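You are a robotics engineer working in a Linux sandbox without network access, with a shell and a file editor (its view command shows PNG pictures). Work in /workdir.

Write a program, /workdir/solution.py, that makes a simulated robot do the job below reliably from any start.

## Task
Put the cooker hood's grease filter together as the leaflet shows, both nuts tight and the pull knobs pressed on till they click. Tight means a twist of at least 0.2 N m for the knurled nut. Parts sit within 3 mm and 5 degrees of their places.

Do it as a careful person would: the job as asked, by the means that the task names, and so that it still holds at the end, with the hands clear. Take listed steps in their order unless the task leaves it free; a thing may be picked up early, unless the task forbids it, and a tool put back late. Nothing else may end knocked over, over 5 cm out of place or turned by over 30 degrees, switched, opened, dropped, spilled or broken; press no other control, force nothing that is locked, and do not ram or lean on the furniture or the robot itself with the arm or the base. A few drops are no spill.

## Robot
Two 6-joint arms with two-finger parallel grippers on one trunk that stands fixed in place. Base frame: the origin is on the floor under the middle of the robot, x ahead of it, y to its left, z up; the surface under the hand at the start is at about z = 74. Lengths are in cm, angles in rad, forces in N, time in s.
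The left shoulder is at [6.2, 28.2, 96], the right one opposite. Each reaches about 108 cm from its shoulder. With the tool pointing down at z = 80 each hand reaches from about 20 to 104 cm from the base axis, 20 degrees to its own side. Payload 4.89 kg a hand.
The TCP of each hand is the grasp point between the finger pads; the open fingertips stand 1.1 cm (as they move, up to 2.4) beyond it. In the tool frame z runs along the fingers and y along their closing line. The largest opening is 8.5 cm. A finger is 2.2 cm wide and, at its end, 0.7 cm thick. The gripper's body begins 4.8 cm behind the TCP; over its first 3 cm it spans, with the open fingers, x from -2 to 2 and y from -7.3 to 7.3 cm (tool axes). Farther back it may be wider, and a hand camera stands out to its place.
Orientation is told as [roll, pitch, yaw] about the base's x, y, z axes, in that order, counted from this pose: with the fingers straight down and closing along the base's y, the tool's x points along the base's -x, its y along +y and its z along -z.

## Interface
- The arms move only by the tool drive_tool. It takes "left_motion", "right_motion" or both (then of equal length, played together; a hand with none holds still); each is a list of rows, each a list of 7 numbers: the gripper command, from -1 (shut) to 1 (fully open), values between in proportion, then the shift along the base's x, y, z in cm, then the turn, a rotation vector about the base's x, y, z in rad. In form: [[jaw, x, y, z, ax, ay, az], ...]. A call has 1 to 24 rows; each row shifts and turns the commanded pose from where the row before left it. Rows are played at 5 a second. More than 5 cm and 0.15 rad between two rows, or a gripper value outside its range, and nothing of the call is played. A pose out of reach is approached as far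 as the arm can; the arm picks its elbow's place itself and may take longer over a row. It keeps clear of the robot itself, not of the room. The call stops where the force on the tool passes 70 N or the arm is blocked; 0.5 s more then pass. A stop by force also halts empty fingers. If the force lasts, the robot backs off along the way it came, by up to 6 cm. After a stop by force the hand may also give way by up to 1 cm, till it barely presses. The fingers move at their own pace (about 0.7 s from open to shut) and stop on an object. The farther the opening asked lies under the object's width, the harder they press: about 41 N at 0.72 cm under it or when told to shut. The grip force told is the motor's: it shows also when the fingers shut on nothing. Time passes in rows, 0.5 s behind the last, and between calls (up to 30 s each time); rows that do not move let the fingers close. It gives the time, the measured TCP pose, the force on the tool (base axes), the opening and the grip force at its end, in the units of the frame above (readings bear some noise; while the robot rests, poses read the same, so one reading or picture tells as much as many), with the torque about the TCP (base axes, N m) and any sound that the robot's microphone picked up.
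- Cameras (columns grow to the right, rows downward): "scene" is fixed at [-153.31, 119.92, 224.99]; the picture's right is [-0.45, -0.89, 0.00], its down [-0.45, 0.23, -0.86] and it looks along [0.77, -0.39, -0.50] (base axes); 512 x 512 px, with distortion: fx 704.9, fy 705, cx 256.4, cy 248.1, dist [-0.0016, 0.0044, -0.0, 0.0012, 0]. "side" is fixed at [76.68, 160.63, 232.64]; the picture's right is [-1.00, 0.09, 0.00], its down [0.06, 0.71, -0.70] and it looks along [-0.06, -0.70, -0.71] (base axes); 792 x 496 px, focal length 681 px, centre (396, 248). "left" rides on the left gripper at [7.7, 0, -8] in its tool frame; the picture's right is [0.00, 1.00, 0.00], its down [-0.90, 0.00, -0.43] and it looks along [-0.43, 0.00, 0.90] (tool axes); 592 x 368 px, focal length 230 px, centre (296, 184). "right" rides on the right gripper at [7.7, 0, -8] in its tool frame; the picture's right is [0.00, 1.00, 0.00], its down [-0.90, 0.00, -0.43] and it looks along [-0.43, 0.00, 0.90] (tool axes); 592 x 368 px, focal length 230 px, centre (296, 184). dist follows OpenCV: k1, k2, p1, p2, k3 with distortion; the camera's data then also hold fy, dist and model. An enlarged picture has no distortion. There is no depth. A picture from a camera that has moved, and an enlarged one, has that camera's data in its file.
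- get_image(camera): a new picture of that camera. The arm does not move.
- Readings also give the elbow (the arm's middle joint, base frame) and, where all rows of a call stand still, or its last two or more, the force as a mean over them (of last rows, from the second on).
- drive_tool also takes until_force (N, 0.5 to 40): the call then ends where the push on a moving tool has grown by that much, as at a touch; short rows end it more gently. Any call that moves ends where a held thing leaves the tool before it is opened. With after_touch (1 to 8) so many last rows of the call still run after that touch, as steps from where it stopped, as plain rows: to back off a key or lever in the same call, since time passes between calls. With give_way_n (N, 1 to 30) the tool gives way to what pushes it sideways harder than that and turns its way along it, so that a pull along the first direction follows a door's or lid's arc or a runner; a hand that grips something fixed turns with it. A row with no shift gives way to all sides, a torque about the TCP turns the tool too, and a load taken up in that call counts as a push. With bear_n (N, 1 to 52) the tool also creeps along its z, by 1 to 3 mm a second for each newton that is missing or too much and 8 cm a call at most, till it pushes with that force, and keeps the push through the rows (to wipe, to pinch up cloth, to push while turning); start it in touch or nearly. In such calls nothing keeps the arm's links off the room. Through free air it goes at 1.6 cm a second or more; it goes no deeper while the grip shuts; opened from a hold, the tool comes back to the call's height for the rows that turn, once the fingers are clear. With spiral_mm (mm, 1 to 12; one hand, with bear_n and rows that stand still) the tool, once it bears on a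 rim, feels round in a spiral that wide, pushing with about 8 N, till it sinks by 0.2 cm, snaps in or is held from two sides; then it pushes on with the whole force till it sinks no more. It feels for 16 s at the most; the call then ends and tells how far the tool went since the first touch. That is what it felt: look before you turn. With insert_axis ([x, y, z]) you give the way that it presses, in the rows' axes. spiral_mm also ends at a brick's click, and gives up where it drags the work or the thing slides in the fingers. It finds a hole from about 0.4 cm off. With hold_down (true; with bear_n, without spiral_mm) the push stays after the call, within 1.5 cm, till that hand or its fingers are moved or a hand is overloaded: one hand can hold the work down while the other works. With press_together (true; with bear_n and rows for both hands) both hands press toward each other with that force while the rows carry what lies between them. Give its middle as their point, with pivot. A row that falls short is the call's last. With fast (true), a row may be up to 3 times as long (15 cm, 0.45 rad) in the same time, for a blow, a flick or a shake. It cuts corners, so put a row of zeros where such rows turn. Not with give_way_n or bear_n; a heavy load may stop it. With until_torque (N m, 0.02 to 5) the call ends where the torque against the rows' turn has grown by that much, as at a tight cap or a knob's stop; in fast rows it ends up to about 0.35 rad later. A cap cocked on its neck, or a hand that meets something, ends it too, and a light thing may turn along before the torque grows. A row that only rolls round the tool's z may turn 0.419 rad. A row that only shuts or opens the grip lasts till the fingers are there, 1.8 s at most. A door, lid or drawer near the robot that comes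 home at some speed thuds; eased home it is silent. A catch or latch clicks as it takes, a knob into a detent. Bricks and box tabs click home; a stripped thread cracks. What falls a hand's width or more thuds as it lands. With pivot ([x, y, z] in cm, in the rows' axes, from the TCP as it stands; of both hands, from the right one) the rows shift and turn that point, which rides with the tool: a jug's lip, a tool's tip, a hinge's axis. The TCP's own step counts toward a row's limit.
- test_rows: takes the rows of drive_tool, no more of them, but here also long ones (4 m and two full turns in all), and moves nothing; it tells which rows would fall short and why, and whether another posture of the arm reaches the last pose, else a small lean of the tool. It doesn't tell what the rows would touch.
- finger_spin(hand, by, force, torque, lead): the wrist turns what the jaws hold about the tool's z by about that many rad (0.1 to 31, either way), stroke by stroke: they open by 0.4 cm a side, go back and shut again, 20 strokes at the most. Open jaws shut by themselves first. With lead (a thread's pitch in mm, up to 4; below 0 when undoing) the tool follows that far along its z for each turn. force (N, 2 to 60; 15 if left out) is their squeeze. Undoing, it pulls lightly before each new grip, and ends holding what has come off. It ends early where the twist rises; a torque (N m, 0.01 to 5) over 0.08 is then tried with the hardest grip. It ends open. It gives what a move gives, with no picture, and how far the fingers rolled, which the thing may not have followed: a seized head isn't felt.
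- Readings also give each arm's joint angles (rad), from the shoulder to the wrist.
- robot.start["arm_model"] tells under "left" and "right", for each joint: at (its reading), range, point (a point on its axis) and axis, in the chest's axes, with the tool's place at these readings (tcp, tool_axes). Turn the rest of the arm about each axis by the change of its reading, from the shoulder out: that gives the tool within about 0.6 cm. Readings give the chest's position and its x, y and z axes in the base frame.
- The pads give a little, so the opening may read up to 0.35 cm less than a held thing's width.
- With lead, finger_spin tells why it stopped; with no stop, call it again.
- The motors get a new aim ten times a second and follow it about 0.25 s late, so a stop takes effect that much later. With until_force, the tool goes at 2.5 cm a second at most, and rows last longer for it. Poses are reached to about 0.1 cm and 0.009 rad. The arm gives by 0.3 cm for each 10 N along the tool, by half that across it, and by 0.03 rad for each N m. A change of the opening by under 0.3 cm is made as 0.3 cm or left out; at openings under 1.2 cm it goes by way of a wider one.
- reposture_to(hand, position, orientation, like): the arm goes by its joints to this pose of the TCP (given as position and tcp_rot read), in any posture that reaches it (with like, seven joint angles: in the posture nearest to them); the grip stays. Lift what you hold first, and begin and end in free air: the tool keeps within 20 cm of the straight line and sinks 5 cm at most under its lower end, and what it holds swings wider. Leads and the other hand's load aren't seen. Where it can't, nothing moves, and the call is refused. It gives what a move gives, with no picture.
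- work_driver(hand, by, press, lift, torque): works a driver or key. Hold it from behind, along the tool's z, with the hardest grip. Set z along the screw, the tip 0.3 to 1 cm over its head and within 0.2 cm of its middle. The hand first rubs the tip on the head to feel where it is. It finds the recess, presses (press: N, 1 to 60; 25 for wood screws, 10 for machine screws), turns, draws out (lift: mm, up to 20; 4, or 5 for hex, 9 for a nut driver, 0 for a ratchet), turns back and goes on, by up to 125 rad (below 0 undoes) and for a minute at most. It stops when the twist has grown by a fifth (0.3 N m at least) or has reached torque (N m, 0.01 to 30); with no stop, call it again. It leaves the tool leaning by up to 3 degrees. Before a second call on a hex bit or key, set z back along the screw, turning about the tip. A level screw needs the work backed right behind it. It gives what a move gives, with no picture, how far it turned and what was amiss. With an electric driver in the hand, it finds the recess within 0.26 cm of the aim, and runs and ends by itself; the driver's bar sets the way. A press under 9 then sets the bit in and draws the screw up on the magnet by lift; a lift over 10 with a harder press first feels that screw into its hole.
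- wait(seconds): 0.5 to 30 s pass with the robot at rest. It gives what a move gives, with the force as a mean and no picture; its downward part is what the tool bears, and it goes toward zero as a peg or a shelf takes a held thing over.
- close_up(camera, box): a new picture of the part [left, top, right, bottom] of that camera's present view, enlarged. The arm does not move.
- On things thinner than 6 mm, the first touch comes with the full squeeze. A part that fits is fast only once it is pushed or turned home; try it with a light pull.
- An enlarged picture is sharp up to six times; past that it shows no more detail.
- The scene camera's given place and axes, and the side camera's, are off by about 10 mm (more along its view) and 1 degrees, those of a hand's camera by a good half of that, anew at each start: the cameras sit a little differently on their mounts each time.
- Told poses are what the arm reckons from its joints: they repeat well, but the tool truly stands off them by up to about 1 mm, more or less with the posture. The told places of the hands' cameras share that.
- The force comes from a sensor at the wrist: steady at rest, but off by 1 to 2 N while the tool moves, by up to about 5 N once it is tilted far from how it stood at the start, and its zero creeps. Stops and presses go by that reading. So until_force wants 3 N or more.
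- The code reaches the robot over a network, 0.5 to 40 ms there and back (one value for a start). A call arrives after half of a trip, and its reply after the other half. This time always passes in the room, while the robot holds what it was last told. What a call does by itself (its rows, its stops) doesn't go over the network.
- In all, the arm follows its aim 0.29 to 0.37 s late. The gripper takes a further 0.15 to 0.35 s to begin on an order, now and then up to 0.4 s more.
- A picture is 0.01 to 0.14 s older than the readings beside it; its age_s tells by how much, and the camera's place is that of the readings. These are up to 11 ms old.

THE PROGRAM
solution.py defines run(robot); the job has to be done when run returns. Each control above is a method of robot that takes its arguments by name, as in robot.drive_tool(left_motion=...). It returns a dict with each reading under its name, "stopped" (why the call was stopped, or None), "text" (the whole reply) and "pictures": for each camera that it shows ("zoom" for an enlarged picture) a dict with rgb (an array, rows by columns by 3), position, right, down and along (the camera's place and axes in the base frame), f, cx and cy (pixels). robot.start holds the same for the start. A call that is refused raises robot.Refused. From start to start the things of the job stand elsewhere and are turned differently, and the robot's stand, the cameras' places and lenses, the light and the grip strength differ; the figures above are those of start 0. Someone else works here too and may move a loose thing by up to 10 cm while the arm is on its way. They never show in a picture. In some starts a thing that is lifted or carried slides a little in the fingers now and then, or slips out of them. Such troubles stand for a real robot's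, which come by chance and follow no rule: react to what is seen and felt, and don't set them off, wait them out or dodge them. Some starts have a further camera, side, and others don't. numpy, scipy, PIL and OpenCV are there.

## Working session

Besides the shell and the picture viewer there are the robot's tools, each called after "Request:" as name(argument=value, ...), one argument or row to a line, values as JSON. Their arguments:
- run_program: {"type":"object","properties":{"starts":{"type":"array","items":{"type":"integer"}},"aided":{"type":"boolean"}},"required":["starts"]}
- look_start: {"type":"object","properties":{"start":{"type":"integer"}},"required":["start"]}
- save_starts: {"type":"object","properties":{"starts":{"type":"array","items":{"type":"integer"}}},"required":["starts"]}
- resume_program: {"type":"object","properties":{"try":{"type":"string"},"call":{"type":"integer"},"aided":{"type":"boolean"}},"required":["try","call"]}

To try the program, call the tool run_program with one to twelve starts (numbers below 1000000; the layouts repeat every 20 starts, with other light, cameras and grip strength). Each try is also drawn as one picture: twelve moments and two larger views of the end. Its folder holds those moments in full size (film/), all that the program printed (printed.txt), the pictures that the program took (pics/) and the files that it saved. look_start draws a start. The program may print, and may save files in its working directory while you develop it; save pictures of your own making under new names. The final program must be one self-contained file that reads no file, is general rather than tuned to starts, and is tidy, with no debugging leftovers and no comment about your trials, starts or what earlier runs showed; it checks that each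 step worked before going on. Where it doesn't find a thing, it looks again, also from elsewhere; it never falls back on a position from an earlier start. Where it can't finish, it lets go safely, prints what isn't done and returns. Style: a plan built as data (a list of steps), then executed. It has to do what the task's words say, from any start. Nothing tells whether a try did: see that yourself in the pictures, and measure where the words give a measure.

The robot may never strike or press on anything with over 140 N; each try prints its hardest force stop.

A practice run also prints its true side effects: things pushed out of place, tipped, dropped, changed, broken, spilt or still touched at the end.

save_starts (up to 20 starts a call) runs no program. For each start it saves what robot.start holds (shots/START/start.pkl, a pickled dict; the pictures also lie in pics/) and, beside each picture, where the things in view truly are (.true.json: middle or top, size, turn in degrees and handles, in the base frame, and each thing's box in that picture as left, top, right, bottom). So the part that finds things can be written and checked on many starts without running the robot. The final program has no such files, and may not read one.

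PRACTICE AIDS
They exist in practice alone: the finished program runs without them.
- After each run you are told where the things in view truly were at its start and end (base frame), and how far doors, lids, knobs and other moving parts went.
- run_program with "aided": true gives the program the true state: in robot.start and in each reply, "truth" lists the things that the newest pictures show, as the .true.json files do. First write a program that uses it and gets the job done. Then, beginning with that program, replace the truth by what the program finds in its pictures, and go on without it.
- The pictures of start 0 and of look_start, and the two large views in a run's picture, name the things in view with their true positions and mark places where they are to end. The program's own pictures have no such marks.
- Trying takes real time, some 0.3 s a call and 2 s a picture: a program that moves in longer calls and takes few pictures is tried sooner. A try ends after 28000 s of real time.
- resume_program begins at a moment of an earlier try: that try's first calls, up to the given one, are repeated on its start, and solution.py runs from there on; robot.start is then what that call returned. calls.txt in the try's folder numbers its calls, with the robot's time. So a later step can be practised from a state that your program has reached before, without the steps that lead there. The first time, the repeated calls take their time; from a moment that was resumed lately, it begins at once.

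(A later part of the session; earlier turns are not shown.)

```bash
cd /workdir && cat src/b_vision.py
```

```text
# ----------------------------------------------------------------------------------------- vision

CELL = 0.25                             # grid of the maps in which things are searched


def batches(array, size=400):
    return [array[first:first + size] for first in range(0, len(array), size)]


class View:
    """A hand camera's picture with the corrected camera pose and the hand that took it."""

    def __init__(self, picture, correction, hand, gap):
        self.told = np.eye(4)
        self.told[:3] = np.column_stack([picture[k] for k in ("right", "down", "along", "position")])
        self.rgb = np.asarray(picture["rgb"])
        self.size = np.array(self.rgb.shape[1::-1])
        self.f, self.centre = picture["f"], np.array([picture["cx"], picture["cy"]]) - 0.5
        self.hand, self.gap = hand, gap
        self.correct(correction)

    def correct(self, correction):
        """Apply the camera's mounting error."""
        self.camera = self.told @ correction
        for stale in ("open", "layers"):
            self.__dict__.pop(stale, None)

    def project(self, points):
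        """Pixels and depths of points in the base frame."""
        local = placed(inverse(self.camera), points)
        depth = np.maximum(local[:, 2], 0.5)
        return local[:, :2] / depth[:, None] * self.f + self.centre, depth

    def sample(self, image, pixels):
        pixels = pixels.astype(np.float32)
        return cv2.remap(image, pixels[..., 0], pixels[..., 1], cv2.INTER_LINEAR)

    @cached_property
    def open(self):
        """1 where the picture is not covered by the hand itself."""
        mask = np.ones(self.size[::-1], np.uint8)
        for corners in gripper_shape(round(self.gap, 1)).corners:
            if corners[:, 2].min() < 7.1:
                pixels = self.project(placed(self.hand, corners.clip(None, (9, 9, 8))))[0]
                cv2.fillConvexPoly(mask, cv2.convexHull(pixels.round().astype(np.int32)), 0)
        return cv2.erode(mask, np.ones((5, 5)), borderValue=0, borderType=cv2.BORDER_CONSTANT)

    @cached_property
    def tones(self):
        """The smoothed picture, and in a fourth channel the size of its grain."""
        tones = cv2.GaussianBlur(self.rgb.astype(np.float32), (0, 0), 0.7)
        level = np.sqrt(cv2.blur(tones.mean(axis=2), (5, 5)) + 4)
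        steps = norm(tones[:, 1:] - tones[:, :-1], axis=2) / level[:, 1:]
        return np.dstack([tones, level * max(np.median(steps[self.open[:, 1:] > 0]), 0.14)])

    @cached_property
    def layers(self):
        """For each pixel how grey (not wood) it is, how dark, and whether it counts."""
        smooth = cv2.GaussianBlur(self.rgb.astype(np.float32), (0, 0), 0.8)
        bright = smooth.sum(axis=2)
        red = (smooth[..., 0] - smooth[..., 2]) / (bright + 12)
        wood_red = np.percentile(red[self.open > 0], 85)
        grey = np.clip((0.62 * wood_red - red) / (0.33 * wood_red), 0, 1)
        wood = ((grey == 0) & (self.open > 0)).astype(np.float32)
        around = (cv2.blur(bright * wood, (61, 61)) + 1) / (cv2.blur(wood, (61, 61)) + 0.01)
        rows, columns = np.indices(bright.shape)
        rays = np.dstack([columns - self.centre[0], rows - self.centre[1], np.full(rows.shape, self.f)])
        steep = (rays @ self.camera[2, :3]) ** 2 / (rays ** 2).sum(axis=2)
        dark = np.clip(2.5 - 2 * bright / around / (0.15 + 1.1 * steep), 0, 1)
        return np.dstack([grey, dark, self.open]).astype(np.float32)

    def from_above(self, xs, ys, height):
        """The layers as a map of the level plane at a height."""
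        grid = np.stack(np.broadcast_arrays(xs[None, :], ys[:, None], height), axis=-1)
        pixels = self.project(grid.reshape(-1, 3))[0].reshape(len(ys), len(xs), 2)
        return self.sample(self.layers, pixels)


def unhidden(view, points, blockers):
    """The numbers of the points that none of the (shape, pose) hides from the camera."""
    seen = np.arange(len(points))
    for shape, at in blockers:
        local = inverse(at)
        seen = seen[~shape.hides(placed(local, points[seen]), placed(local, view.camera[:3, 3]))]
    return seen


def edge_evidence(view, shape, at, reach, blockers):
    """For the visible edge points: how the pose moves them, and the picture's edges beside them."""
    points = placed(at, shape.points)
    pixels, depth = view.project(points)
    along = view.project(placed(at, shape.points + 0.01 * shape.tangents))[0] - pixels
    scale, length = view.f / depth, norm(along, axis=1)
    seen = np.flatnonzero((view.sample(view.open, pixels[None])[0] > 0) & (length > 0.003 * scale))
    seen = seen[unhidden(view, points[seen], [(shape, at), *blockers])]
    if len(seen) < 4:
        return None
    pixels, scale, along = pixels[seen], scale[seen], along[seen] / length[seen, None]
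    across = along[:, ::-1] * (-1, 1)

    slant = -(across * (pixels - view.centre)).sum(axis=1) / view.f
    push = np.c_[across, slant] @ view.camera[:3, :3].T @ at[:3, :3]
    jacobian = np.c_[push, np.cross(shape.points[seen], push)]

    half = np.ceil(reach * scale.max()) + 3
    steps = np.arange(-half, half + 0.1, 0.5)
    line = pixels[:, None] + steps[None, :, None] * across[:, None]
    profile = sum(view.sample(view.tones, line + side * along[:, None]) for side in (-1.3, 0, 1.3)) / 3
    slope, grain = norm(profile[:, 2:, :3] - profile[:, :-2, :3], axis=2), 2 * profile[:, 2:-2, 3]
    before, middle, after = slope[:, :-2], slope[:, 1:-1], slope[:, 2:]
    peak = (middle >= before) & (middle > after) & (view.sample(view.open, line)[:, 2:-2] > 0)
    strength = peak * np.clip((middle - grain) / (middle + grain + 1e-6), 0, 1)
    offset = steps[2:-2] + 0.25 * (before - after) / np.minimum(before - 2 * middle + after, -1e-6)
    best = np.argsort(-strength, axis=1)[:, :7]
    strength, offset = (np.take_along_axis(a, best, axis=1) for a in (strength, offset))
    return jacobian, offset / scale[:, None], strength, 1 / scale


class Evidence:
    """The pictures' edges beside a shape's visible edge points, and how its pose moves those points."""

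    def __init__(self, views, shape, at, reach, blockers):
        found = [part for part in (edge_evidence(view, shape, at, reach, blockers) for view in views) if part]
        self.empty = not found
        if found:
            self.jacobian, self.offset, self.strength, self.pixel = map(np.concatenate, zip(*found))

    def search(self, spans, blur, count):
        """The shifts on a grid within the spans that lay most edge points on edges."""
        some = slice(None, None, 1 + len(self.pixel) // 700)
        jacobian, offset, strength = self.jacobian[some], self.offset[some], self.strength[some]
        blur = np.maximum(blur, 0.6 * self.pixel[some])
        moves = np.sqrt((jacobian ** 2).mean(axis=0)) + 1e-6
        steps = np.where(spans > 0, np.clip(np.ceil(2 * spans * moves / blur.min()), 1, 9), 0)
        grid = np.stack(np.meshgrid(*(np.arange(-n, n + 1) * span / max(n, 1)
                                      for span, n in zip(spans, steps)), indexing="ij"), axis=-1)
        limit = (np.abs(jacobian) @ spans).max() + 1e-3
        table = np.linspace(-limit, limit, 121)
        match = (strength[:, None] * np.exp(-0.5 * ((table[None, :, None] - offset[:, None])
                                                    / blur[:, None, None]) ** 2)).max(axis=2)
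        first = np.arange(len(match)) * 121 + 60.5
        score = np.concatenate([
            match.take((shifts @ jacobian.T * (60 / limit) + first).astype(int)).sum(axis=1)
            for shifts in batches(grid.reshape(-1, 6))]).reshape(grid.shape[:-1])
        cross = ndimage.generate_binary_structure(6, 1)
        peaks = score == ndimage.maximum_filter(score, footprint=cross, mode="nearest")
        return list(grid[peaks][np.argsort(-score[peaks])[:count]])

    def refine(self, shift, blurs, freedom, gone):
        """The nearest best shift, and how well each edge point then lies on an edge."""
        free, shift = freedom > 0, np.array(shift, float)
        prior = 1 / freedom[free] ** 2
        for blur in blurs:
            blur = np.maximum(blur, 0.6 * self.pixel)
            miss = self.offset - (self.jacobian @ shift)[:, None]
            weight = self.strength * np.exp(-0.5 * (miss / blur[:, None]) ** 2)
            miss, weight = miss[np.arange(len(miss)), weight.argmax(axis=1)], weight.max(axis=1)
            weighted = self.jacobian[:, free].T * weight / (2 * blur) ** 2
            shift[free] += np.linalg.solve(weighted @ self.jacobian[:, free] + np.diag(prior),
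                                           weighted @ miss - prior * (gone + shift)[free])
        return shift, weight


def fit(views, shape, start, spans, slack=(0,) * 6, blockers=()):
    """Lay a shape's edges on the pictures' edges.

    Spans give how far x, y, z, roll, pitch and yaw (in the shape's axes) are searched, slack how far
    they may merely give way. Returns the pose and its support: the share of the evidence that
    agrees with it, in the searched direction where that is least.
    """
    spans = np.array(spans, float)
    freedom, widest = np.maximum(spans, slack), max(spans[:3].max(), 0.2)
    rough = Evidence(views, shape, start, 2 * widest + 0.15, blockers)
    if rough.empty:
        return start, 0.0
    blurs = np.geomspace(max(widest / 10, 0.04), 0.03, 6)
    guesses = [rough.refine(shift, blurs, freedom, 0)
               for shift in [np.zeros(6)] + rough.search(spans, widest / 8, 16)]
    guesses.sort(key=lambda guess: -guess[1].mean())
    results, tried = [(0.0, start, 0.0)], []
    for shift, weight in guesses:
        if len(tried) == 4 or weight.mean() < 0.8 * guesses[0][1].mean():
            break
        if any(np.abs(rough.jacobian @ (shift - other)).max() < 0.1 for other in tried):
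            continue
        tried.append(shift)
        at = start @ pose(*shift)
        close = Evidence(views, shape, at, 0.15 + widest / 8, blockers)
        if not close.empty:
            shift, weight = close.refine(np.zeros(6), blurs, freedom, shift)
            say = close.jacobian[:, spans > 0] ** 2
            results.append((weight.mean(), at @ pose(*shift), (weight @ say / (say.sum(axis=0) + 1.0)).min()))
    return max(results, key=lambda result: result[0])[1:]


def lying_spans(kind, reach):
    """Search spans for a thing that lies flat."""
    return reach, reach, 0, 0, 0, 0 if kind.round else 1.2 * reach / max(kind.length, kind.width)


@lru_cache(maxsize=None)
def zones(kind):
    """Points at the height of a thing's top: on it, and just off each of its four sides."""
    reach = max(kind.length, kind.width) / 2 + 1.2
    x, y = np.mgrid[-reach:reach:CELL, -reach:reach:CELL].reshape(2, -1) + CELL / 2
    ends, sides = np.abs(x) - kind.length / 2, np.abs(y) - kind.width / 2
    out = np.hypot(x, y) - kind.width / 2 if kind.round else np.maximum(ends, sides)
    near, at_end = (out > 0.45) & (out < 1.2), ends > sides
    chosen = [(out < -0.3) & (out > -2.0), near & ~at_end & (y > 0), near & ~at_end & (y < 0),
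              near & at_end & (x < 0)] + ([] if kind is LEAFLET else [near & at_end & (x > 0)])
    return [np.c_[x, y, np.full(len(x), kind.face)][zone] for zone in chosen]


def likeness(layers, kind):
    """How much pixels look like the top of that kind of thing, and like any thing at all."""
    grey, dark, known = np.moveaxis(layers, -1, 0)
    alike = grey if kind in (FRAME, LEAFLET) else grey * (dark if kind.black else 1 - 0.7 * dark)
    return known * alike + (1 - known) * 0.2, known * grey + (1 - known) * 0.4


def resemblance(view, kind, at):
    """Near 1 where the picture shows such a thing with bare table around it."""
    top, *around = (likeness(view.sample(view.layers, view.project(placed(at, zone))[0][None]), kind)
                    for zone in zones(kind))
    covered = [grey.mean() for _, grey in around]
    return top[0].mean() - 0.7 * max(covered) - 0.4 * np.mean(covered)


def candidates(view, kind, table):
    """Rough poses at which the picture looks as if a thing of that kind lay on the table."""
    xs, ys = (np.arange(-42, 42, CELL) + at for at in view.camera[:2, 3])
    alike, grey = likeness(view.from_above(xs, ys, table + kind.face), kind)
    yaws = [0.0] if kind.round else np.arange(-np.pi / 2, np.pi / 2, 1.2 / max(kind.length, kind.width))
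    half = int(np.hypot(kind.length, kind.width) / 2 / CELL) + 8
    scores = []
    for yaw in yaws:
        stencils = np.zeros((2, 2 * half + 1, 2 * half + 1), np.float32)
        for number, zone in enumerate(zones(kind)):
            i, j = (np.rint(placed(pose(yaw=yaw), zone)[:, :2] / CELL).astype(int) + half).T
            np.add.at(stencils[min(number, 1)], (j, i), (0.3 if number else 1.0) / len(zone))
        scores.append(cv2.filter2D(alike, -1, stencils[0]) - cv2.filter2D(grey, -1, stencils[1]))
    turn, score = np.argmax(scores, axis=0), np.max(scores, axis=0)
    peaks = np.argwhere((score > 0.35) & (score == cv2.dilate(score, np.ones((11, 11)))))
    found = [pose(xs[i], ys[j], table, yaw=yaws[turn[j, i]]) for j, i in peaks]
    return [at for at in found if resemblance(view, kind, at) > 0.3]


def covers(kind, at, points, margin=0.0):
    """Whether points lie over a thing's footprint; the leaflet's reaches to the table's back."""
    x, y, _ = placed(inverse(at), points).T
    along = -x if kind is LEAFLET else np.abs(x)
    return (along < kind.length / 2 + margin) & (np.abs(y) < kind.width / 2 + margin)


def find(views, kind, table, known=()):
    """The things of a kind that lie on the table apart from the known ones, the surest first."""
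    sightings = []
    for view in views:
        for rough in candidates(view, kind, table):
            if not any(covers(other, at, rough[:3, 3], 0.3) for other, at in known):
                slack = (0, 0, 0.6, 0.01, 0.01, 0) if kind is FRAME else (0,) * 6
                at, support = fit([view], kind.shape, rough, lying_spans(kind, 0.7), slack)
                x, y, _, _, _, yaw = numbers(at)
                if support > 0.25:
                    sightings.append((resemblance(view, kind, at) + support, pose(x, y, table, yaw=yaw)))
    found = []
    for score, at in sorted(sightings, key=lambda sighting: -sighting[0]):
        if score > 0.9 and not any(covers(kind, other, at[:3, 3], 0.6) for other in found):
            found.append(at)
    return found


def calibrate(views, frame):
    """A camera's mounting error and the frame's pose, from views of the frame from several sides.

    Also returns how far the worst view disagrees.
    """
    corners = np.array([(x, y, 1.5) for x in (-8, 8) for y in (-14, 14)])
    guess = values = np.r_[np.zeros(6), numbers(frame)[[0, 1, 2, 5]]]
    trust = np.array([0.1, 0.1, 0.1, 3, 3, 3, 0, 0, 0.1, 0])
    seen = {}

    def misses(values):
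        true = placed(pose(*values[6:9], yaw=values[9]), corners)
        return np.array([placed(view.told @ pose(*values[:6]) @ at, corners) - true
                         for view, at in seen.items()])

    for reach in (2.2, 0.8, 0.3):
        for view in views:
            view.correct(pose(*values[:6]))
            at, support = fit([view], FRAME.shape, pose(*values[6:9], yaw=values[9]),
                              (reach, reach, reach, 0, 0, reach / 30), (0, 0, 0, 0.02, 0.02, 0))
            if support > 0.25:
                seen[view] = inverse(view.camera) @ at
                values = least_squares(lambda v: np.r_[misses(v).ravel(), trust * (v - guess)],
                                       values, loss="soft_l1", f_scale=0.1).x
    worst = norm(misses(values), axis=2).max() if len(seen) == len(views) else np.inf
    return pose(*values[:6]), pose(*values[6:9], yaw=values[9]), worst


# ------------------------------------------------------------------------- parts that lie anyhow

DIRECTIONS = 12


def direction(vectors):
    """The number of the direction in which pixel vectors run, as a real number."""
    return np.arctan2(vectors[..., 1], vectors[..., 0]) * DIRECTIONS / np.pi


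def new_edges(view, known):
    """For each direction and pixel, how far it is to an edge that no known thing accounts for."""
    dx, dy = (cv2.Sobel(view.tones[..., :3], -1, *order) / view.tones[..., 3:] for order in ((1, 0), (0, 1)))
    edges = cv2.Canny(*((10 * d).astype(np.int16) for d in (dx, dy)), 130, 260, L2gradient=True)
    edges *= view.open * (cv2.dilate(view.layers[..., 0], np.ones((5, 5))) > 0.4)
    runs = direction(np.dstack([(dy * dy - dx * dx).sum(axis=2), -2 * (dx * dy).sum(axis=2)])) / 2
    strokes = []
    for shape, at in known:
        if shape is LEAFLET.shape:
            corners = view.project(placed(at, shape.corners[0] * 1.02))[0]
            cv2.fillConvexPoly(edges, cv2.convexHull(corners.round().astype(np.int32)), 0)
        points = placed(at, shape.points)
        seen = unhidden(view, points, known)
        (start, _), (end, depth) = (view.project(placed(at, shape.points + side * shape.pieces)[seen])
                                    for side in (-0.8, 0.8))
        strokes.append(np.c_[start, end, direction(end - start), 3 + 0.25 * view.f / depth])
    strokes = np.vstack(strokes)
    maps = []
    for number in range(DIRECTIONS):
        def near(others, within):
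            return np.abs((others - number + DIRECTIONS / 2) % DIRECTIONS - DIRECTIONS / 2) < within

        fresh = edges * near(runs, 0.9)
        for x0, y0, x1, y1, _, width in strokes[near(strokes[:, 4], 1.8)].round().astype(int):
            cv2.line(fresh, (x0, y0), (x1, y1), 0, width)
        maps.append(cv2.distanceTransform((fresh == 0).astype(np.uint8), cv2.DIST_L2, 3).clip(0, 254))
    return np.where(view.open > 0, np.round(maps), 255).astype(np.uint8)


class Stray:
    """Scores poses of a part by how well its edges account for the new edges in some views."""

    def __init__(self, views, kind, known):
        self.views, self.kind, self.known = views, kind, known
        self.maps = [new_edges(view, known) for view in views]
        some = slice(None, None, 1 + len(kind.shape.points) // 90)
        self.points = (kind.shape.points[some] - kind.middle).astype(np.float32)
        self.tangents = kind.shape.tangents[some].astype(np.float32)
        eyes = kind.middle + 7.0 * (np.indices((9, 9, 9)).reshape(3, -1).T - 4)
        self.shown = ~np.array([kind.shape.hides(kind.shape.points[some], eye) for eye in eyes])

    def score(self, places, turns, blur):
        total = np.zeros(len(places))
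        for view, distances in zip(self.views, self.maps):
            axes = (turns.as_matrix().transpose(0, 2, 1) @ view.camera[:3, :3]).astype(np.float32)
            middle = placed(inverse(view.camera), places).astype(np.float32)[:, None]
            points, tangents = self.points @ axes + middle, self.tangents @ axes
            eye = -(middle @ axes.transpose(0, 2, 1) / norm(middle, axis=2, keepdims=True))[:, 0]
            depth = np.maximum(points[..., 2], 1.0)
            rays = points[..., :2] / depth[..., None]
            x, y = (np.clip(rays[..., i] * view.f + view.centre[i] + 0.5, 0, view.size[i] - 1).astype(int)
                    for i in (0, 1))
            run = np.rint(direction(tangents[..., :2] - rays * tangents[..., 2:])).astype(int)
            miss = distances[run % DIRECTIONS, y, x]
            match = np.exp(-0.5 * miss.astype(np.float32) ** 2 / (1 + (blur * view.f / depth) ** 2))
            shown = self.shown[np.rint(4 * eye + 4).astype(int) @ (81, 9, 1)] & (miss < 255)
            total += ((match - 0.2) * shown).sum(axis=1)
        return total / len(self.points)

    def scores(self, places, turns, blur):
        return np.concatenate([self.score(*batch, blur) for batch in zip(batches(places), batches(turns))])

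    def climb(self, spots, roll, random):
        """From many guesses at the spots with that face up, go on with the best ones in ever finer steps."""
        count, reach = len(spots), max(self.kind.length / 2, 1.4)
        places = spots + random.uniform((0, 0, 0.7), (0, 0, 4.2), (count, 3))
        turns = Rotation.from_euler("xyz", np.c_[random.normal(roll, 0.2, count), np.zeros(count),
                                                 random.uniform(0, 2 * np.pi, count)])
        order = np.argsort(-self.scores(places, turns, 0.6))
        for blur, count in zip(np.geomspace(0.6, 0.04, 36), np.geomspace(400, 8, 36).astype(int)):
            copies = np.repeat(order[:count], 16)
            steps = random.normal(0, blur, (len(copies), 6)) * (random.random((len(copies), 6)) < 0.5)
            steps *= (np.arange(len(copies)) % 16 > 0)[:, None] * (reach / 1.4, 1, 1, 0.8, 1.4 / reach, 1.4 / reach)
            places = places[copies] + turns[copies].apply(steps[:, :3])
            turns = turns[copies] * Rotation.from_rotvec(steps[:, 3:])
            scores = self.scores(places, turns, blur)
            order = scores.reshape(count, 16).argmax(axis=1) + 16 * np.arange(count)
            order = order[np.argsort(-scores[order])]
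        return [(scores[i], pose(*places[i], *turns[i].as_euler("xyz")) @ pose(*-self.kind.middle))
                for i in order[:4]]

    def search(self, low, high, table, count):
        """Poses of the part with its middle between two corners, the best first."""
        random = np.random.default_rng(0)
        spots = random.uniform((*low, table), (*high, table), (count, 3))
        found = [one for roll in (0, np.pi / 2, np.pi) for one in self.climb(spots, roll, random)]
        return sorted(found, key=lambda one: -one[0])

    def places(self, low, high, table):
        """Distinct places at which the part seems to be, the likeliest first."""
        places = []
        for _, at in self.search(low, high, table, 60000):
            middle = placed(at, self.kind.middle)
            if all(norm(middle - other) > 4 for other in places):
                places.append(middle)
        return places

    def pinpoint(self, centre):
        """The part's pose near a point of the table, or None if the views do not show it there."""
        shape, reach = self.kind.shape, 3.0 + self.kind.length / 5
        results = []
        for _, rough in self.search(centre[:2] - reach, centre[:2] + reach, centre[2], 15000):
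            at, support = fit(self.views, shape, rough, (0.15, 0.15, 0.15, 0, 0, 0), (0, 0, 0, 0.1, 0.1, 0.1), self.known)
            score = self.score(placed(at, [self.kind.middle]), Rotation.from_matrix([at[:3, :3]]), 0.04)[0]
            results.append((score / len(self.views), support, at))
        self.results = results
        score, support, at = max(results, key=lambda result: result[0])
        return at if support > 0.25 and score > 0.05 else None
```

```bash
cd /workdir && cat src/c_arms.py
```

```text
# ------------------------------------------------------------------------------------------ hands

class Hand:
    """One arm with its gripper and camera."""

    def __init__(self, robot, name):
        self.robot, self.name, self.reading = robot, name, robot.start
        self.side = 1 if name == "left" else -1
        self.shoulder = np.array(robot.start["arm_model"][name]["point"][0][:2])
        self.jaw, self.aim = 1.0, self.pose     # what the arm was last told
        self.correction = np.eye(4)     # of the camera's told pose
        self.calibrated = False
        self.table = TABLE              # the table's height as this arm reckons it
        self.holding = None             # the kind of thing in the fingers
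        self.grip = None                # its pose in the hand's axes
        self.heard = ""                 # the sounds since it was picked up

    def read(self, what):
        return self.reading[f"{self.name}_{what}"]

    @property
    def pose(self):
        return pose(*self.read("position"), *self.read("tcp_rot"))

    @property
    def gap(self):
        return float(np.clip(self.read("finger_gap"), 0, 8.5))

    def rows(self, targets, stride, turn):
        """Rows that lead through the targets; the wrist turns the way that stays within its range."""
        here, joints = numbers(self.aim), self.read("joint angles")
        here[5] += 2 * np.pi * round((self.side * (joints[6] - joints[0]) - here[5]) / (2 * np.pi))
        path = [pose(*here)]
        for there in map(numbers, targets):
            change = there - here
            count = int(max(norm(change[:3]) / stride, np.abs(change[3:]).sum() / turn)) + 1
            path += [pose(*(here + change * (i + 1) / count)) for i in range(count)]
            here = there
        return [[self.jaw, *(b[:3, 3] - a[:3, 3]).tolist(),
                 *Rotation.from_matrix(b[:3, :3] @ a[:3, :3].T).as_rotvec().tolist()]
                for a, b in zip(path, path[1:])]

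    def still(self, count):
        return [[self.jaw, 0, 0, 0, 0, 0, 0]] * count

    def call(self, control, **arguments):
        """Use a control that moves the hand by itself."""
        self.reading = getattr(self.robot, control)(**arguments)
        self.aim = self.pose
        self.heard += str(self.reading.get("heard") or "")
        if self.holding and (self.gap < 0.5 or "left the tool" in str(self.reading["stopped"])):
            lost, self.holding = self.holding, None
            raise Trouble(f"the {lost.name} slipped out of the fingers")

    def play(self, rows, **options):
        """Play rows; returns why they were stopped, if they were."""
        for first in range(0, len(rows), 24):
            aim, batch = self.aim.copy(), rows[first:first + 24]
            for row in batch:
                aim[:3, 3] += row[1:4]
                aim[:3, :3] = Rotation.from_rotvec(row[4:]).as_matrix() @ aim[:3, :3]
            self.call("drive_tool", **{f"{self.name}_motion": batch}, **options)
            if self.reading["stopped"]:
                return self.reading["stopped"]
            miss = numbers(inverse(aim) @ self.pose)
            if norm(miss[:3]) < 0.3 and norm(miss[3:]) < 0.03:
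                self.aim = aim @ pose(*(miss * (0.2 if len(batch) > 2 else 0)))
        return None

    def reaches(self, *targets):
        """Whether the arm can go through these poses, with a little reach to spare."""
        outward = [(at[:2, 3] - self.shoulder) / norm(at[:2, 3] - self.shoulder) for at in targets]
        rows = self.rows([pose(*out) @ at for out, at in zip(outward, targets)], 100.0, 2.0)
        return "short" not in self.robot.test_rows(**{f"{self.name}_motion": rows})["text"]

    def move(self, *targets, stride=4.0):
        """Go through the poses in free air."""
        for path in (targets, targets[-1:]):
            stopped = self.play(self.rows(path, stride, 0.13) + self.still(1))
            if stopped:
                raise Trouble(f"the {self.name} hand was {stopped}")
            if norm(self.pose[:3, 3] - targets[-1][:3, 3]) < 0.4:
                return
        raise Trouble(f"the {self.name} hand does not reach so far")

    def settle(self, target):
        """The arm goes in steps of a millimetre: find the one nearest to a pose along the hand's x."""
        self.move(target, stride=1.5)
        tried, aim = [], self.aim
        for nudge in ((0.04, 0.04), (-0.04, -0.04), (-0.04, 0.04), (0.04, -0.04), None):
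            tried.append((abs(numbers(inverse(target) @ self.pose)[0]), self.aim))
            if tried[-1][0] < 0.03:
                return
            self.move(aim @ pose(*nudge) if nudge else min(tried, key=lambda one: one[0])[1])

    def feel(self, target, stride=0.2, force=4.0):
        """Go towards a pose till the hand meets something; returns whether it did."""
        return bool(self.play(self.rows([target], stride, 0.03), until_force=force))

    def open_to(self, gap):
        self.jaw = float(np.clip(gap / 4.25 - 1, -1, 1))
        self.play(self.still(5))

    def look(self):
        picture = self.robot.get_image(camera=self.name)["pictures"][self.name]
        return View(picture, self.correction, self.pose, self.gap)

    def look_closely(self, points):
        """The whole picture, and an enlarged one of the part of it that shows the points."""
        wide = self.look()
        pixels = wide.project(points)[0].clip(0, wide.size)
        low, high = pixels.min(axis=0), pixels.max(axis=0)
        half = wide.size / 2 * np.clip(((high - low + 16) / wide.size).max(), 1 / 5, 1 / 1.2)
        middle = np.clip((low + high) / 2, half, wide.size - half)
        corners = [int(value) for value in (*(middle - half), *(middle + half))]
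        picture = self.robot.close_up(camera=self.name, box=corners)["pictures"]["zoom"]
        return [wide, View(picture, self.correction, self.pose, self.gap)]


# ------------------------------------------------------------------------------------------ grips

LEANS = np.array([pose(roll=roll, pitch=pitch) for roll in np.arange(-0.9, 0.91, 0.1)
                  for pitch in np.arange(-1.3, 1.31, 0.1)])


def hand_bodies(at, gap):
    return [(gripper_shape(round(gap, 1)), at), (CAMERA_CASE, at)]


def room(bodies, obstacles):
    """The least clearance between two lists of (shape, pose)."""
    least = np.inf
    for (one, here), (other, there) in itertools.product(bodies, obstacles):
        between = inverse(here) @ there
        if norm(between[:3, 3]) < one.radius + other.radius:
            least = min(least, one.clearance(placed(between, other.points)),
                        other.clearance(placed(inverse(between), one.extent)))
    return least


def lowest(shape, at):
    """The height of a shape's lowest point, for one pose or many."""
    return (at[..., 2, :3] @ shape.extent.T).min(axis=-1) + at[..., 2, 3]


def hand_lowest(at, gap):
    """How low a hand reaches; the wrist's joints count as lower by the height of the parts they pass."""
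    wrist = at[..., 2, 3] + 24 * np.cos(tilt(at)) - 10 * np.sin(tilt(at)) - 11.5
    return np.min([wrist] + [lowest(*body) for body in hand_bodies(at, gap)], axis=0)


def plain_grip(kind, shift):
    """Where an upright part sits in an upright hand that holds it that far from its middle."""
    return pose(x=shift, z=-fingertip(kind.width) - kind.pinch)


def stance(kind, grip, width):
    """The most upright pose in which a hand with this grip can stand the part on the floor z = 0."""
    leans = np.concatenate([LEANS, [pose(0, 0, 0, *numbers(inverse(grip))[3:5])]])
    parts = leans @ grip
    clear = hand_lowest(leans, width + 1.0) > lowest(kind.shape, parts) + 0.05
    part = parts[np.argmin(np.where(clear, tilt(parts) + 0.3 * tilt(leans) * (tilt(parts) > 0.01), 9))]
    return pose(*-placed(part, kind.middle)[:2], -lowest(kind.shape, part)) @ part


def leaning_grips(kind, part):
    """(grip, width) for a part that lies anyhow; first those with which it can be set most upright."""
    if kind.round:
        level = np.arctan2(part[2, 0], -part[2, 1])
        lines = [((np.cos(turn), np.sin(turn), 0), kind.width) for turn in level + np.arange(12) * np.pi / 6]
    else:
        lines = [(line, width) for side in (-1, 1)
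                 for line, width in (((0, side, 0), kind.width), ((0, 0, side), kind.thickness))]
    shifts = [0.0] if kind.round else np.linspace(-1, 1, 5) * min(kind.length / 2 - 1.5, 7.0)
    grips = []
    for line, width in lines:
        across = part[:3, :3] @ line
        roll, yaw = np.arcsin(np.clip(across[2], -1, 1)), np.arctan2(-across[0], across[1])
        if abs(roll) > 0.8 or abs(yaw) > 2.5:
            continue
        for shift, height, pitch in itertools.product(shifts, (0.3, 0.7, 1.0, 1.3, 1.6), np.arange(-4, 5) / 5):
            pads = pose(*placed(part, kind.middle + (shift, 0, 0)), roll, 0, yaw) @ pose(z=height, pitch=pitch)
            grip = inverse(pads @ pose(z=fingertip(width) - 1.1)) @ part
            askew = max(tilt(stance(kind, grip, width)), 0.1)
            grips.append((3 * askew + tilt(pads) + height / 2 + abs(shift) / 20 + abs(yaw) / 5, grip, width))
    return [(grip, width) for _, grip, width in sorted(grips, key=lambda grip: grip[0])]
```

```bash
cd /workdir && sed -n 1,290p src/d_job.py
```

```text
# ------------------------------------------------------------------------------------------- plan

@dataclass(frozen=True, eq=False)
class Step:
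    name: str
    kind: Kind
    seat: np.ndarray                    # the part's final pose in the frame's axes
    gate: float                         # height over the table at which it first meets its guides
    finish: str = "release"             # the Job method that makes it fast
    shift: float = 0.0                  # grip that far from its middle, to keep clear of the studs


def make_plan():
    """The leaflet's steps in their order."""
    plan = [Step(f"trough at {y:+d}", TROUGH, pose(y=y, z=0.4), 2.3, shift=3.2 * (abs(y) == 10))
            for y in (10, 6, 2, -2, -6, -10)]
    plan += [Step(f"baffle at {y:+d}", BAFFLE, pose(y=y, z=1.1), 2.3) for y in (-8, -4, 0, 4, 8)]
    plan += [Step("clamp bar", BAR, pose(z=2.5, yaw=np.pi / 2), STUD_TOP)]
    plan += [Step(f"nut at {y:+.1f}", NUT, pose(y=y, z=3.5), STUD_TOP, "screw_tight")
             for y in (-STUD_Y, STUD_Y)]
    plan += [Step(f"knob at {y:+.0f}", KNOB, pose(y=y, z=3.5), 2.5 + PIN_TOP, "press_home")
             for y in (-PIN_X, PIN_X)]
    return plan


# -------------------------------------------------------------------------------------------- job

LOOKOUT = 32.0                          # height over the table for surveys; clears the leaflet
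LOOKOUTS = [[(48, 30), (66, 30), (82, 30)], [(42, 8), (62, 8), (78, 12), (72, 55), (46, 55)]]
VIEWPOINTS = [(-1.2, 0.45), (-1.2, 0.85), (0.0, 0.85), (0.0, 0.45), (0.0, 0.15), (1.0, 0.5)]    # yaw, lean
CARRY = 6.5                             # height of a carried part over the table; clears the studs
TIGHT = 0.35                            # N m
ATTEMPTS = 8


class Job:
    def __init__(self, robot, plan):
        self.robot, self.plan = robot, plan
        self.hands = [Hand(robot, "left"), Hand(robot, "right")]
        self.frame = self.leaflet = None
        self.loose = []                 # (kind, pose) of the parts that are still to go in
        self.ground = None              # the part of the table on which things were first found
        self.done = []

    # ---- what is where

    @property
    def table(self):
        return np.mean([hand.table for hand in self.hands])

    def assembled(self):
        return [(FRAME.shape, self.frame)] + [(s.kind.shape, self.frame @ s.seat) for s in self.done]

    def obstacles(self, but=None):
        return ([(LEAFLET.shape, self.leaflet)] + self.assembled()
                + [(kind.shape, at) for kind, at in self.loose if at is not but])

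    def missing(self):
        """The kinds of the parts whose places are not known, the longest first."""
        wanted = [step.kind for step in self.plan if step not in self.done]
        for kind, _ in self.loose:
            wanted.remove(kind)
        return sorted(wanted, key=lambda kind: -kind.length)

    def nearest_hands(self, *poses):
        return sorted(self.hands, key=lambda hand: max(norm(at[:2, 3] - hand.shoulder) for at in poses))

    def lies_ready(self, kind, at):
        """Whether a part lies the right way up on the bare table."""
        return (tilt(at) < 0.1 and abs(at[2, 3] - self.frame[2, 3]) < 0.4
                and not covers(FRAME, self.frame, placed(at, kind.shape.points)).any())

    def sits_in(self, step, at):
        """Whether a part lies on the step's seat or, if it is a round one, is threaded over it."""
        x, y, z, roll, pitch, yaw = numbers(inverse(self.frame @ step.seat) @ at)
        if step.kind.round:
            return np.hypot(x, y) < 0.3 and np.hypot(roll, pitch) < 0.25 and z < step.gate - 3.7
        ends = step.kind.length / 2 * np.abs([pitch, np.sin(yaw)])
        return max(abs(x), abs(y) + ends[1], abs(z) + ends[0], 2.5 * abs(roll)) < 0.3

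    # ---- looking

    def lookouts(self):
        """Pictures of the table from above; each further batch adds some from other places."""
        views = []
        for stations in LOOKOUTS:
            for hand in self.hands:
                self.use(hand)
                for x, y in stations:
                    station = pose(x, hand.side * y, TABLE + LOOKOUT)
                    if hand.reaches(station):
                        self.rise(hand, LOOKOUT)
                        hand.move(station)
                        views.append((hand, hand.look()))
            yield views

    def survey(self):
        """Find the frame, the leaflet and the parts as they are laid out."""
        for taken in self.lookouts():
            views = [view for _, view in taken]
            self.frame = next(iter(find(views, FRAME, self.table)), None)
            if self.frame is None:
                continue
            for hand in self.hands:
                if not hand.calibrated:
                    self.calibrate(hand)
            for hand, view in taken:
                view.correct(hand.correction)
            self.leaflet = next(iter(find(views, LEAFLET, self.table, [(FRAME, self.frame)])), None)
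            if self.leaflet is None:
                continue
            self.loose = []
            for kind in dict.fromkeys(self.missing()):
                found = find(views, kind, self.table, [(FRAME, self.frame), (LEAFLET, self.leaflet)] + self.loose)
                self.loose += [(kind, at) for at in found[:self.missing().count(kind)]]
            if not self.missing():
                break
        if self.frame is None or self.leaflet is None:
            raise Trouble("the frame or the leaflet is not in sight")
        self.ground = Delaunay(np.vstack([placed(at, kind.shape.extent)[:, :2]
                                          for kind, at in self.loose + [(FRAME, self.frame)]]))
        self.seek(views)

    def look_around(self, hand, centre, half_length, half_width):
        """Enlarged pictures of a place from several sides."""
        self.use(hand)
        self.rise(hand, 20)
        hand.open_to(8.5)
        mount = inverse(hand.pose) @ hand.look().told
        slant = np.arcsin(mount[0, 2])
        rim = centre + [(x * half_length, y * half_width, 0) for x in (-1, 1) for y in (-1, 1)]
        views = []
        for yaw, lean in VIEWPOINTS:
            target = pose(*centre, pitch=slant - lean, yaw=hand.side * yaw)
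            target = target @ pose(*(-mount[:3, 3] - 27 * mount[:3, 2])) @ pose(x=1.0)
            if self.leaflet is None:
                if hand.reaches(target):
                    hand.move(target)
                    views.append(hand.look_closely(rim)[1])
            elif room(hand_bodies(target, 8.5), self.obstacles()[:1]) > 2.5 and hand.reaches(target):
                self.travel(hand, target)
                views.append(hand.look_closely(rim)[1])
        return views

    def calibrate(self, hand):
        """Learn from views of the frame how the hand's camera truly sits."""
        views = self.look_around(hand, self.frame[:3, 3], 11.0, 16.5)
        correction, frame, worst = calibrate(views, self.frame)
        if len(views) < 3 or worst > 0.3:
            raise Trouble(f"the {hand.name} camera's views of the frame do not agree")
        hand.correction, hand.table, hand.calibrated = correction, frame[2, 3], True
        self.frame = frame

    def locate_frame(self, hand, views, blockers):
        """Refresh the frame's pose from a hand's pictures; returns whether they show it there."""
        x, y, _, _, _, yaw = numbers(self.frame)
        frame, support = fit(views, FRAME.shape, pose(x, y, hand.table, yaw=yaw),
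                             lying_spans(FRAME, 0.5), (0, 0, 0.05, 0, 0, 0),
                             blockers + self.assembled()[1:])
        if support > 0.25:
            self.frame = frame
        return support > 0.25

    def examine(self, kind, centre):
        """Look closely for a part that lies anyhow near a place; returns whether it is there."""
        hand, size = self.nearest_hands(pose(*centre))[0], min(kind.length / 2 + 4, 14)
        views = self.look_around(hand, centre, size, size)
        if len(views) < 2:
            return False
        if distance(pose(*centre), self.frame) < 15:
            self.locate_frame(hand, views, [])
        at = Stray(views, kind, self.obstacles()).pinpoint(np.r_[centre[:2], hand.table])
        if at is not None:
            self.loose.append((kind, at))
        return at is not None

    def seek(self, views):
        """Search the views for the parts whose places are not known."""
        low, high = self.ground.min_bound - 10, self.ground.max_bound + 10
        for kind in self.missing():
            for centre in Stray(views, kind, self.obstacles()).places(low, high, self.table)[:3]:
                if self.examine(kind, centre):
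                    break

    def take_stock(self):
        """After a mishap: free the hands, see what is still where it was, and seek the rest."""
        self.let_go()
        *_, taken = self.lookouts()
        views = [view for _, view in taken]
        if not self.locate_frame(self.hands[0], views, []):
            frames = find(views, FRAME, self.table)
            if not frames:
                raise Trouble("the frame is not in sight")
            self.frame = frames[0]
        sightings = [(kind, *fit(views, kind.shape, at, lying_spans(kind, 0.4)))
                     for kind, at in self.loose if self.lies_ready(kind, at)]
        self.loose = [(kind, at) for kind, at, support in sightings if support > 0.3]
        self.seek(views)

    # ---- getting about

    def rise(self, hand, height):
        lift = hand.table + height - hand.pose[2, 3]
        if lift > 0.3:
            hand.move(raised(hand.pose, lift), stride=2.5)

    def park(self, hand):
        rest = pose(44, hand.side * 48, TABLE + LOOKOUT)
        if distance(hand.pose, rest) > 1:
            self.rise(hand, 14)
            here = numbers(hand.pose)
            back = (hand.shoulder - here[:2]) * 0.12
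            hand.move(pose(*(here[:2] + back), TABLE + LOOKOUT, *here[3:]), rest)

    def use(self, hand):
        for other in self.hands:
            if other is not hand:
                self.park(other)

    def travel(self, hand, target):
        """Go to a pose over the parts, round the leaflet if it is in the way."""
        def bodies(at):
            load = [(hand.holding.shape, at @ hand.grip)] if hand.holding else []
            return hand_bodies(at, hand.gap) + load

        def between(*path):
            stops = [numbers(at) for at in path]
            return [pose(*(a + share * (b - a))) for a, b in zip(stops, stops[1:])
                    for share in np.linspace(0, 1, 12)]

        leaflet, *things = self.obstacles()
        floor = max(placed(at, shape.extent)[:, 2].max() for shape, at in things) + CARRY - STUD_TOP
        height = floor + max(at[2, 3] - lowest(*body) for at in between(hand.pose, target) for body in bodies(at))
        start, end = (raised(at, max(height - at[2, 3], 0)) for at in (hand.pose, target))
        for detour in (0, 5, 10, 16, 24):
            away = pose(*(-detour * self.leaflet[:3, 0]))
            path = [start, away @ start, away @ end, end]
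            rooms = [room(bodies(at), [leaflet]) for at in between(*path)]
            if min(rooms) > min(2.0, rooms[0] - 0.3, rooms[-1] - 0.3):
                hand.move(*path, target, stride=3.5)
                return
        raise Trouble("the leaflet is in the way")

    # ---- taking a part

    def opening(self, hand, part, grasp, width):
        """How far the fingers may open at a grasp; None where they have no room."""
        for opening in (width + 1.6, width + 0.9, width + 0.45):
            if hand_lowest(grasp, opening) > hand.table + 0.1:
                clearance = room(hand_bodies(grasp, opening), self.obstacles(but=part))
                if clearance > min(0.3, (opening - width) / 4):
                    return opening
        return None

    def close_on(self, hand, kind, part, grip, width):
        hand.open_to(0)
        if not width - 0.45 < hand.gap < width + 0.2:
            raise Trouble(f"the fingers did not close on the {kind.name}")
        hand.holding, hand.grip, hand.heard = kind, grip, ""
        self.loose = [(other, at) for other, at in self.loose if at is not part]

    def pick(self, hand, kind, part, grasp, grip, opening):
        """Take an upright part from above, looking at it again on the way down."""
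        around = [(x, y, kind.top) for x in (-1, 1) for y in (-1, 1)] * np.array(
            [min(kind.length, 16) / 2 + 1, kind.width / 2 + 1, 1])

        def sight(views, reach):
            seen, support = fit(views, kind.shape, at, lying_spans(kind, reach))
            if support < 0.25:
                raise Trouble(f"the {kind.name} is not where it was")
            return seen

        at = grasp @ grip
        hand.open_to(opening)
        self.travel(hand, raised(grasp, 6.0))
        at = sight([hand.look()], 1.0)
        hand.move(raised(at @ inverse(grip), 4.0))
        if hand.feel(at @ inverse(grip), stride=0.4):
            raise Trouble(f"the fingers met something on the way to the {kind.name}")
        at = sight(hand.look_closely(placed(at, around)), 0.4)
        hand.move(at @ inverse(grip))
        self.close_on(hand, kind, part, grip, kind.width)
        x, _, z, *_ = numbers(inverse(hand.pose) @ at)
        hand.grip = pose(x, 0, z)

    def fetch(self, step, parts):
        """Take one of the parts with a hand that can also put it in; returns that hand, if any can."""
        kind, grip = step.kind, plain_grip(step.kind, step.shift)
```

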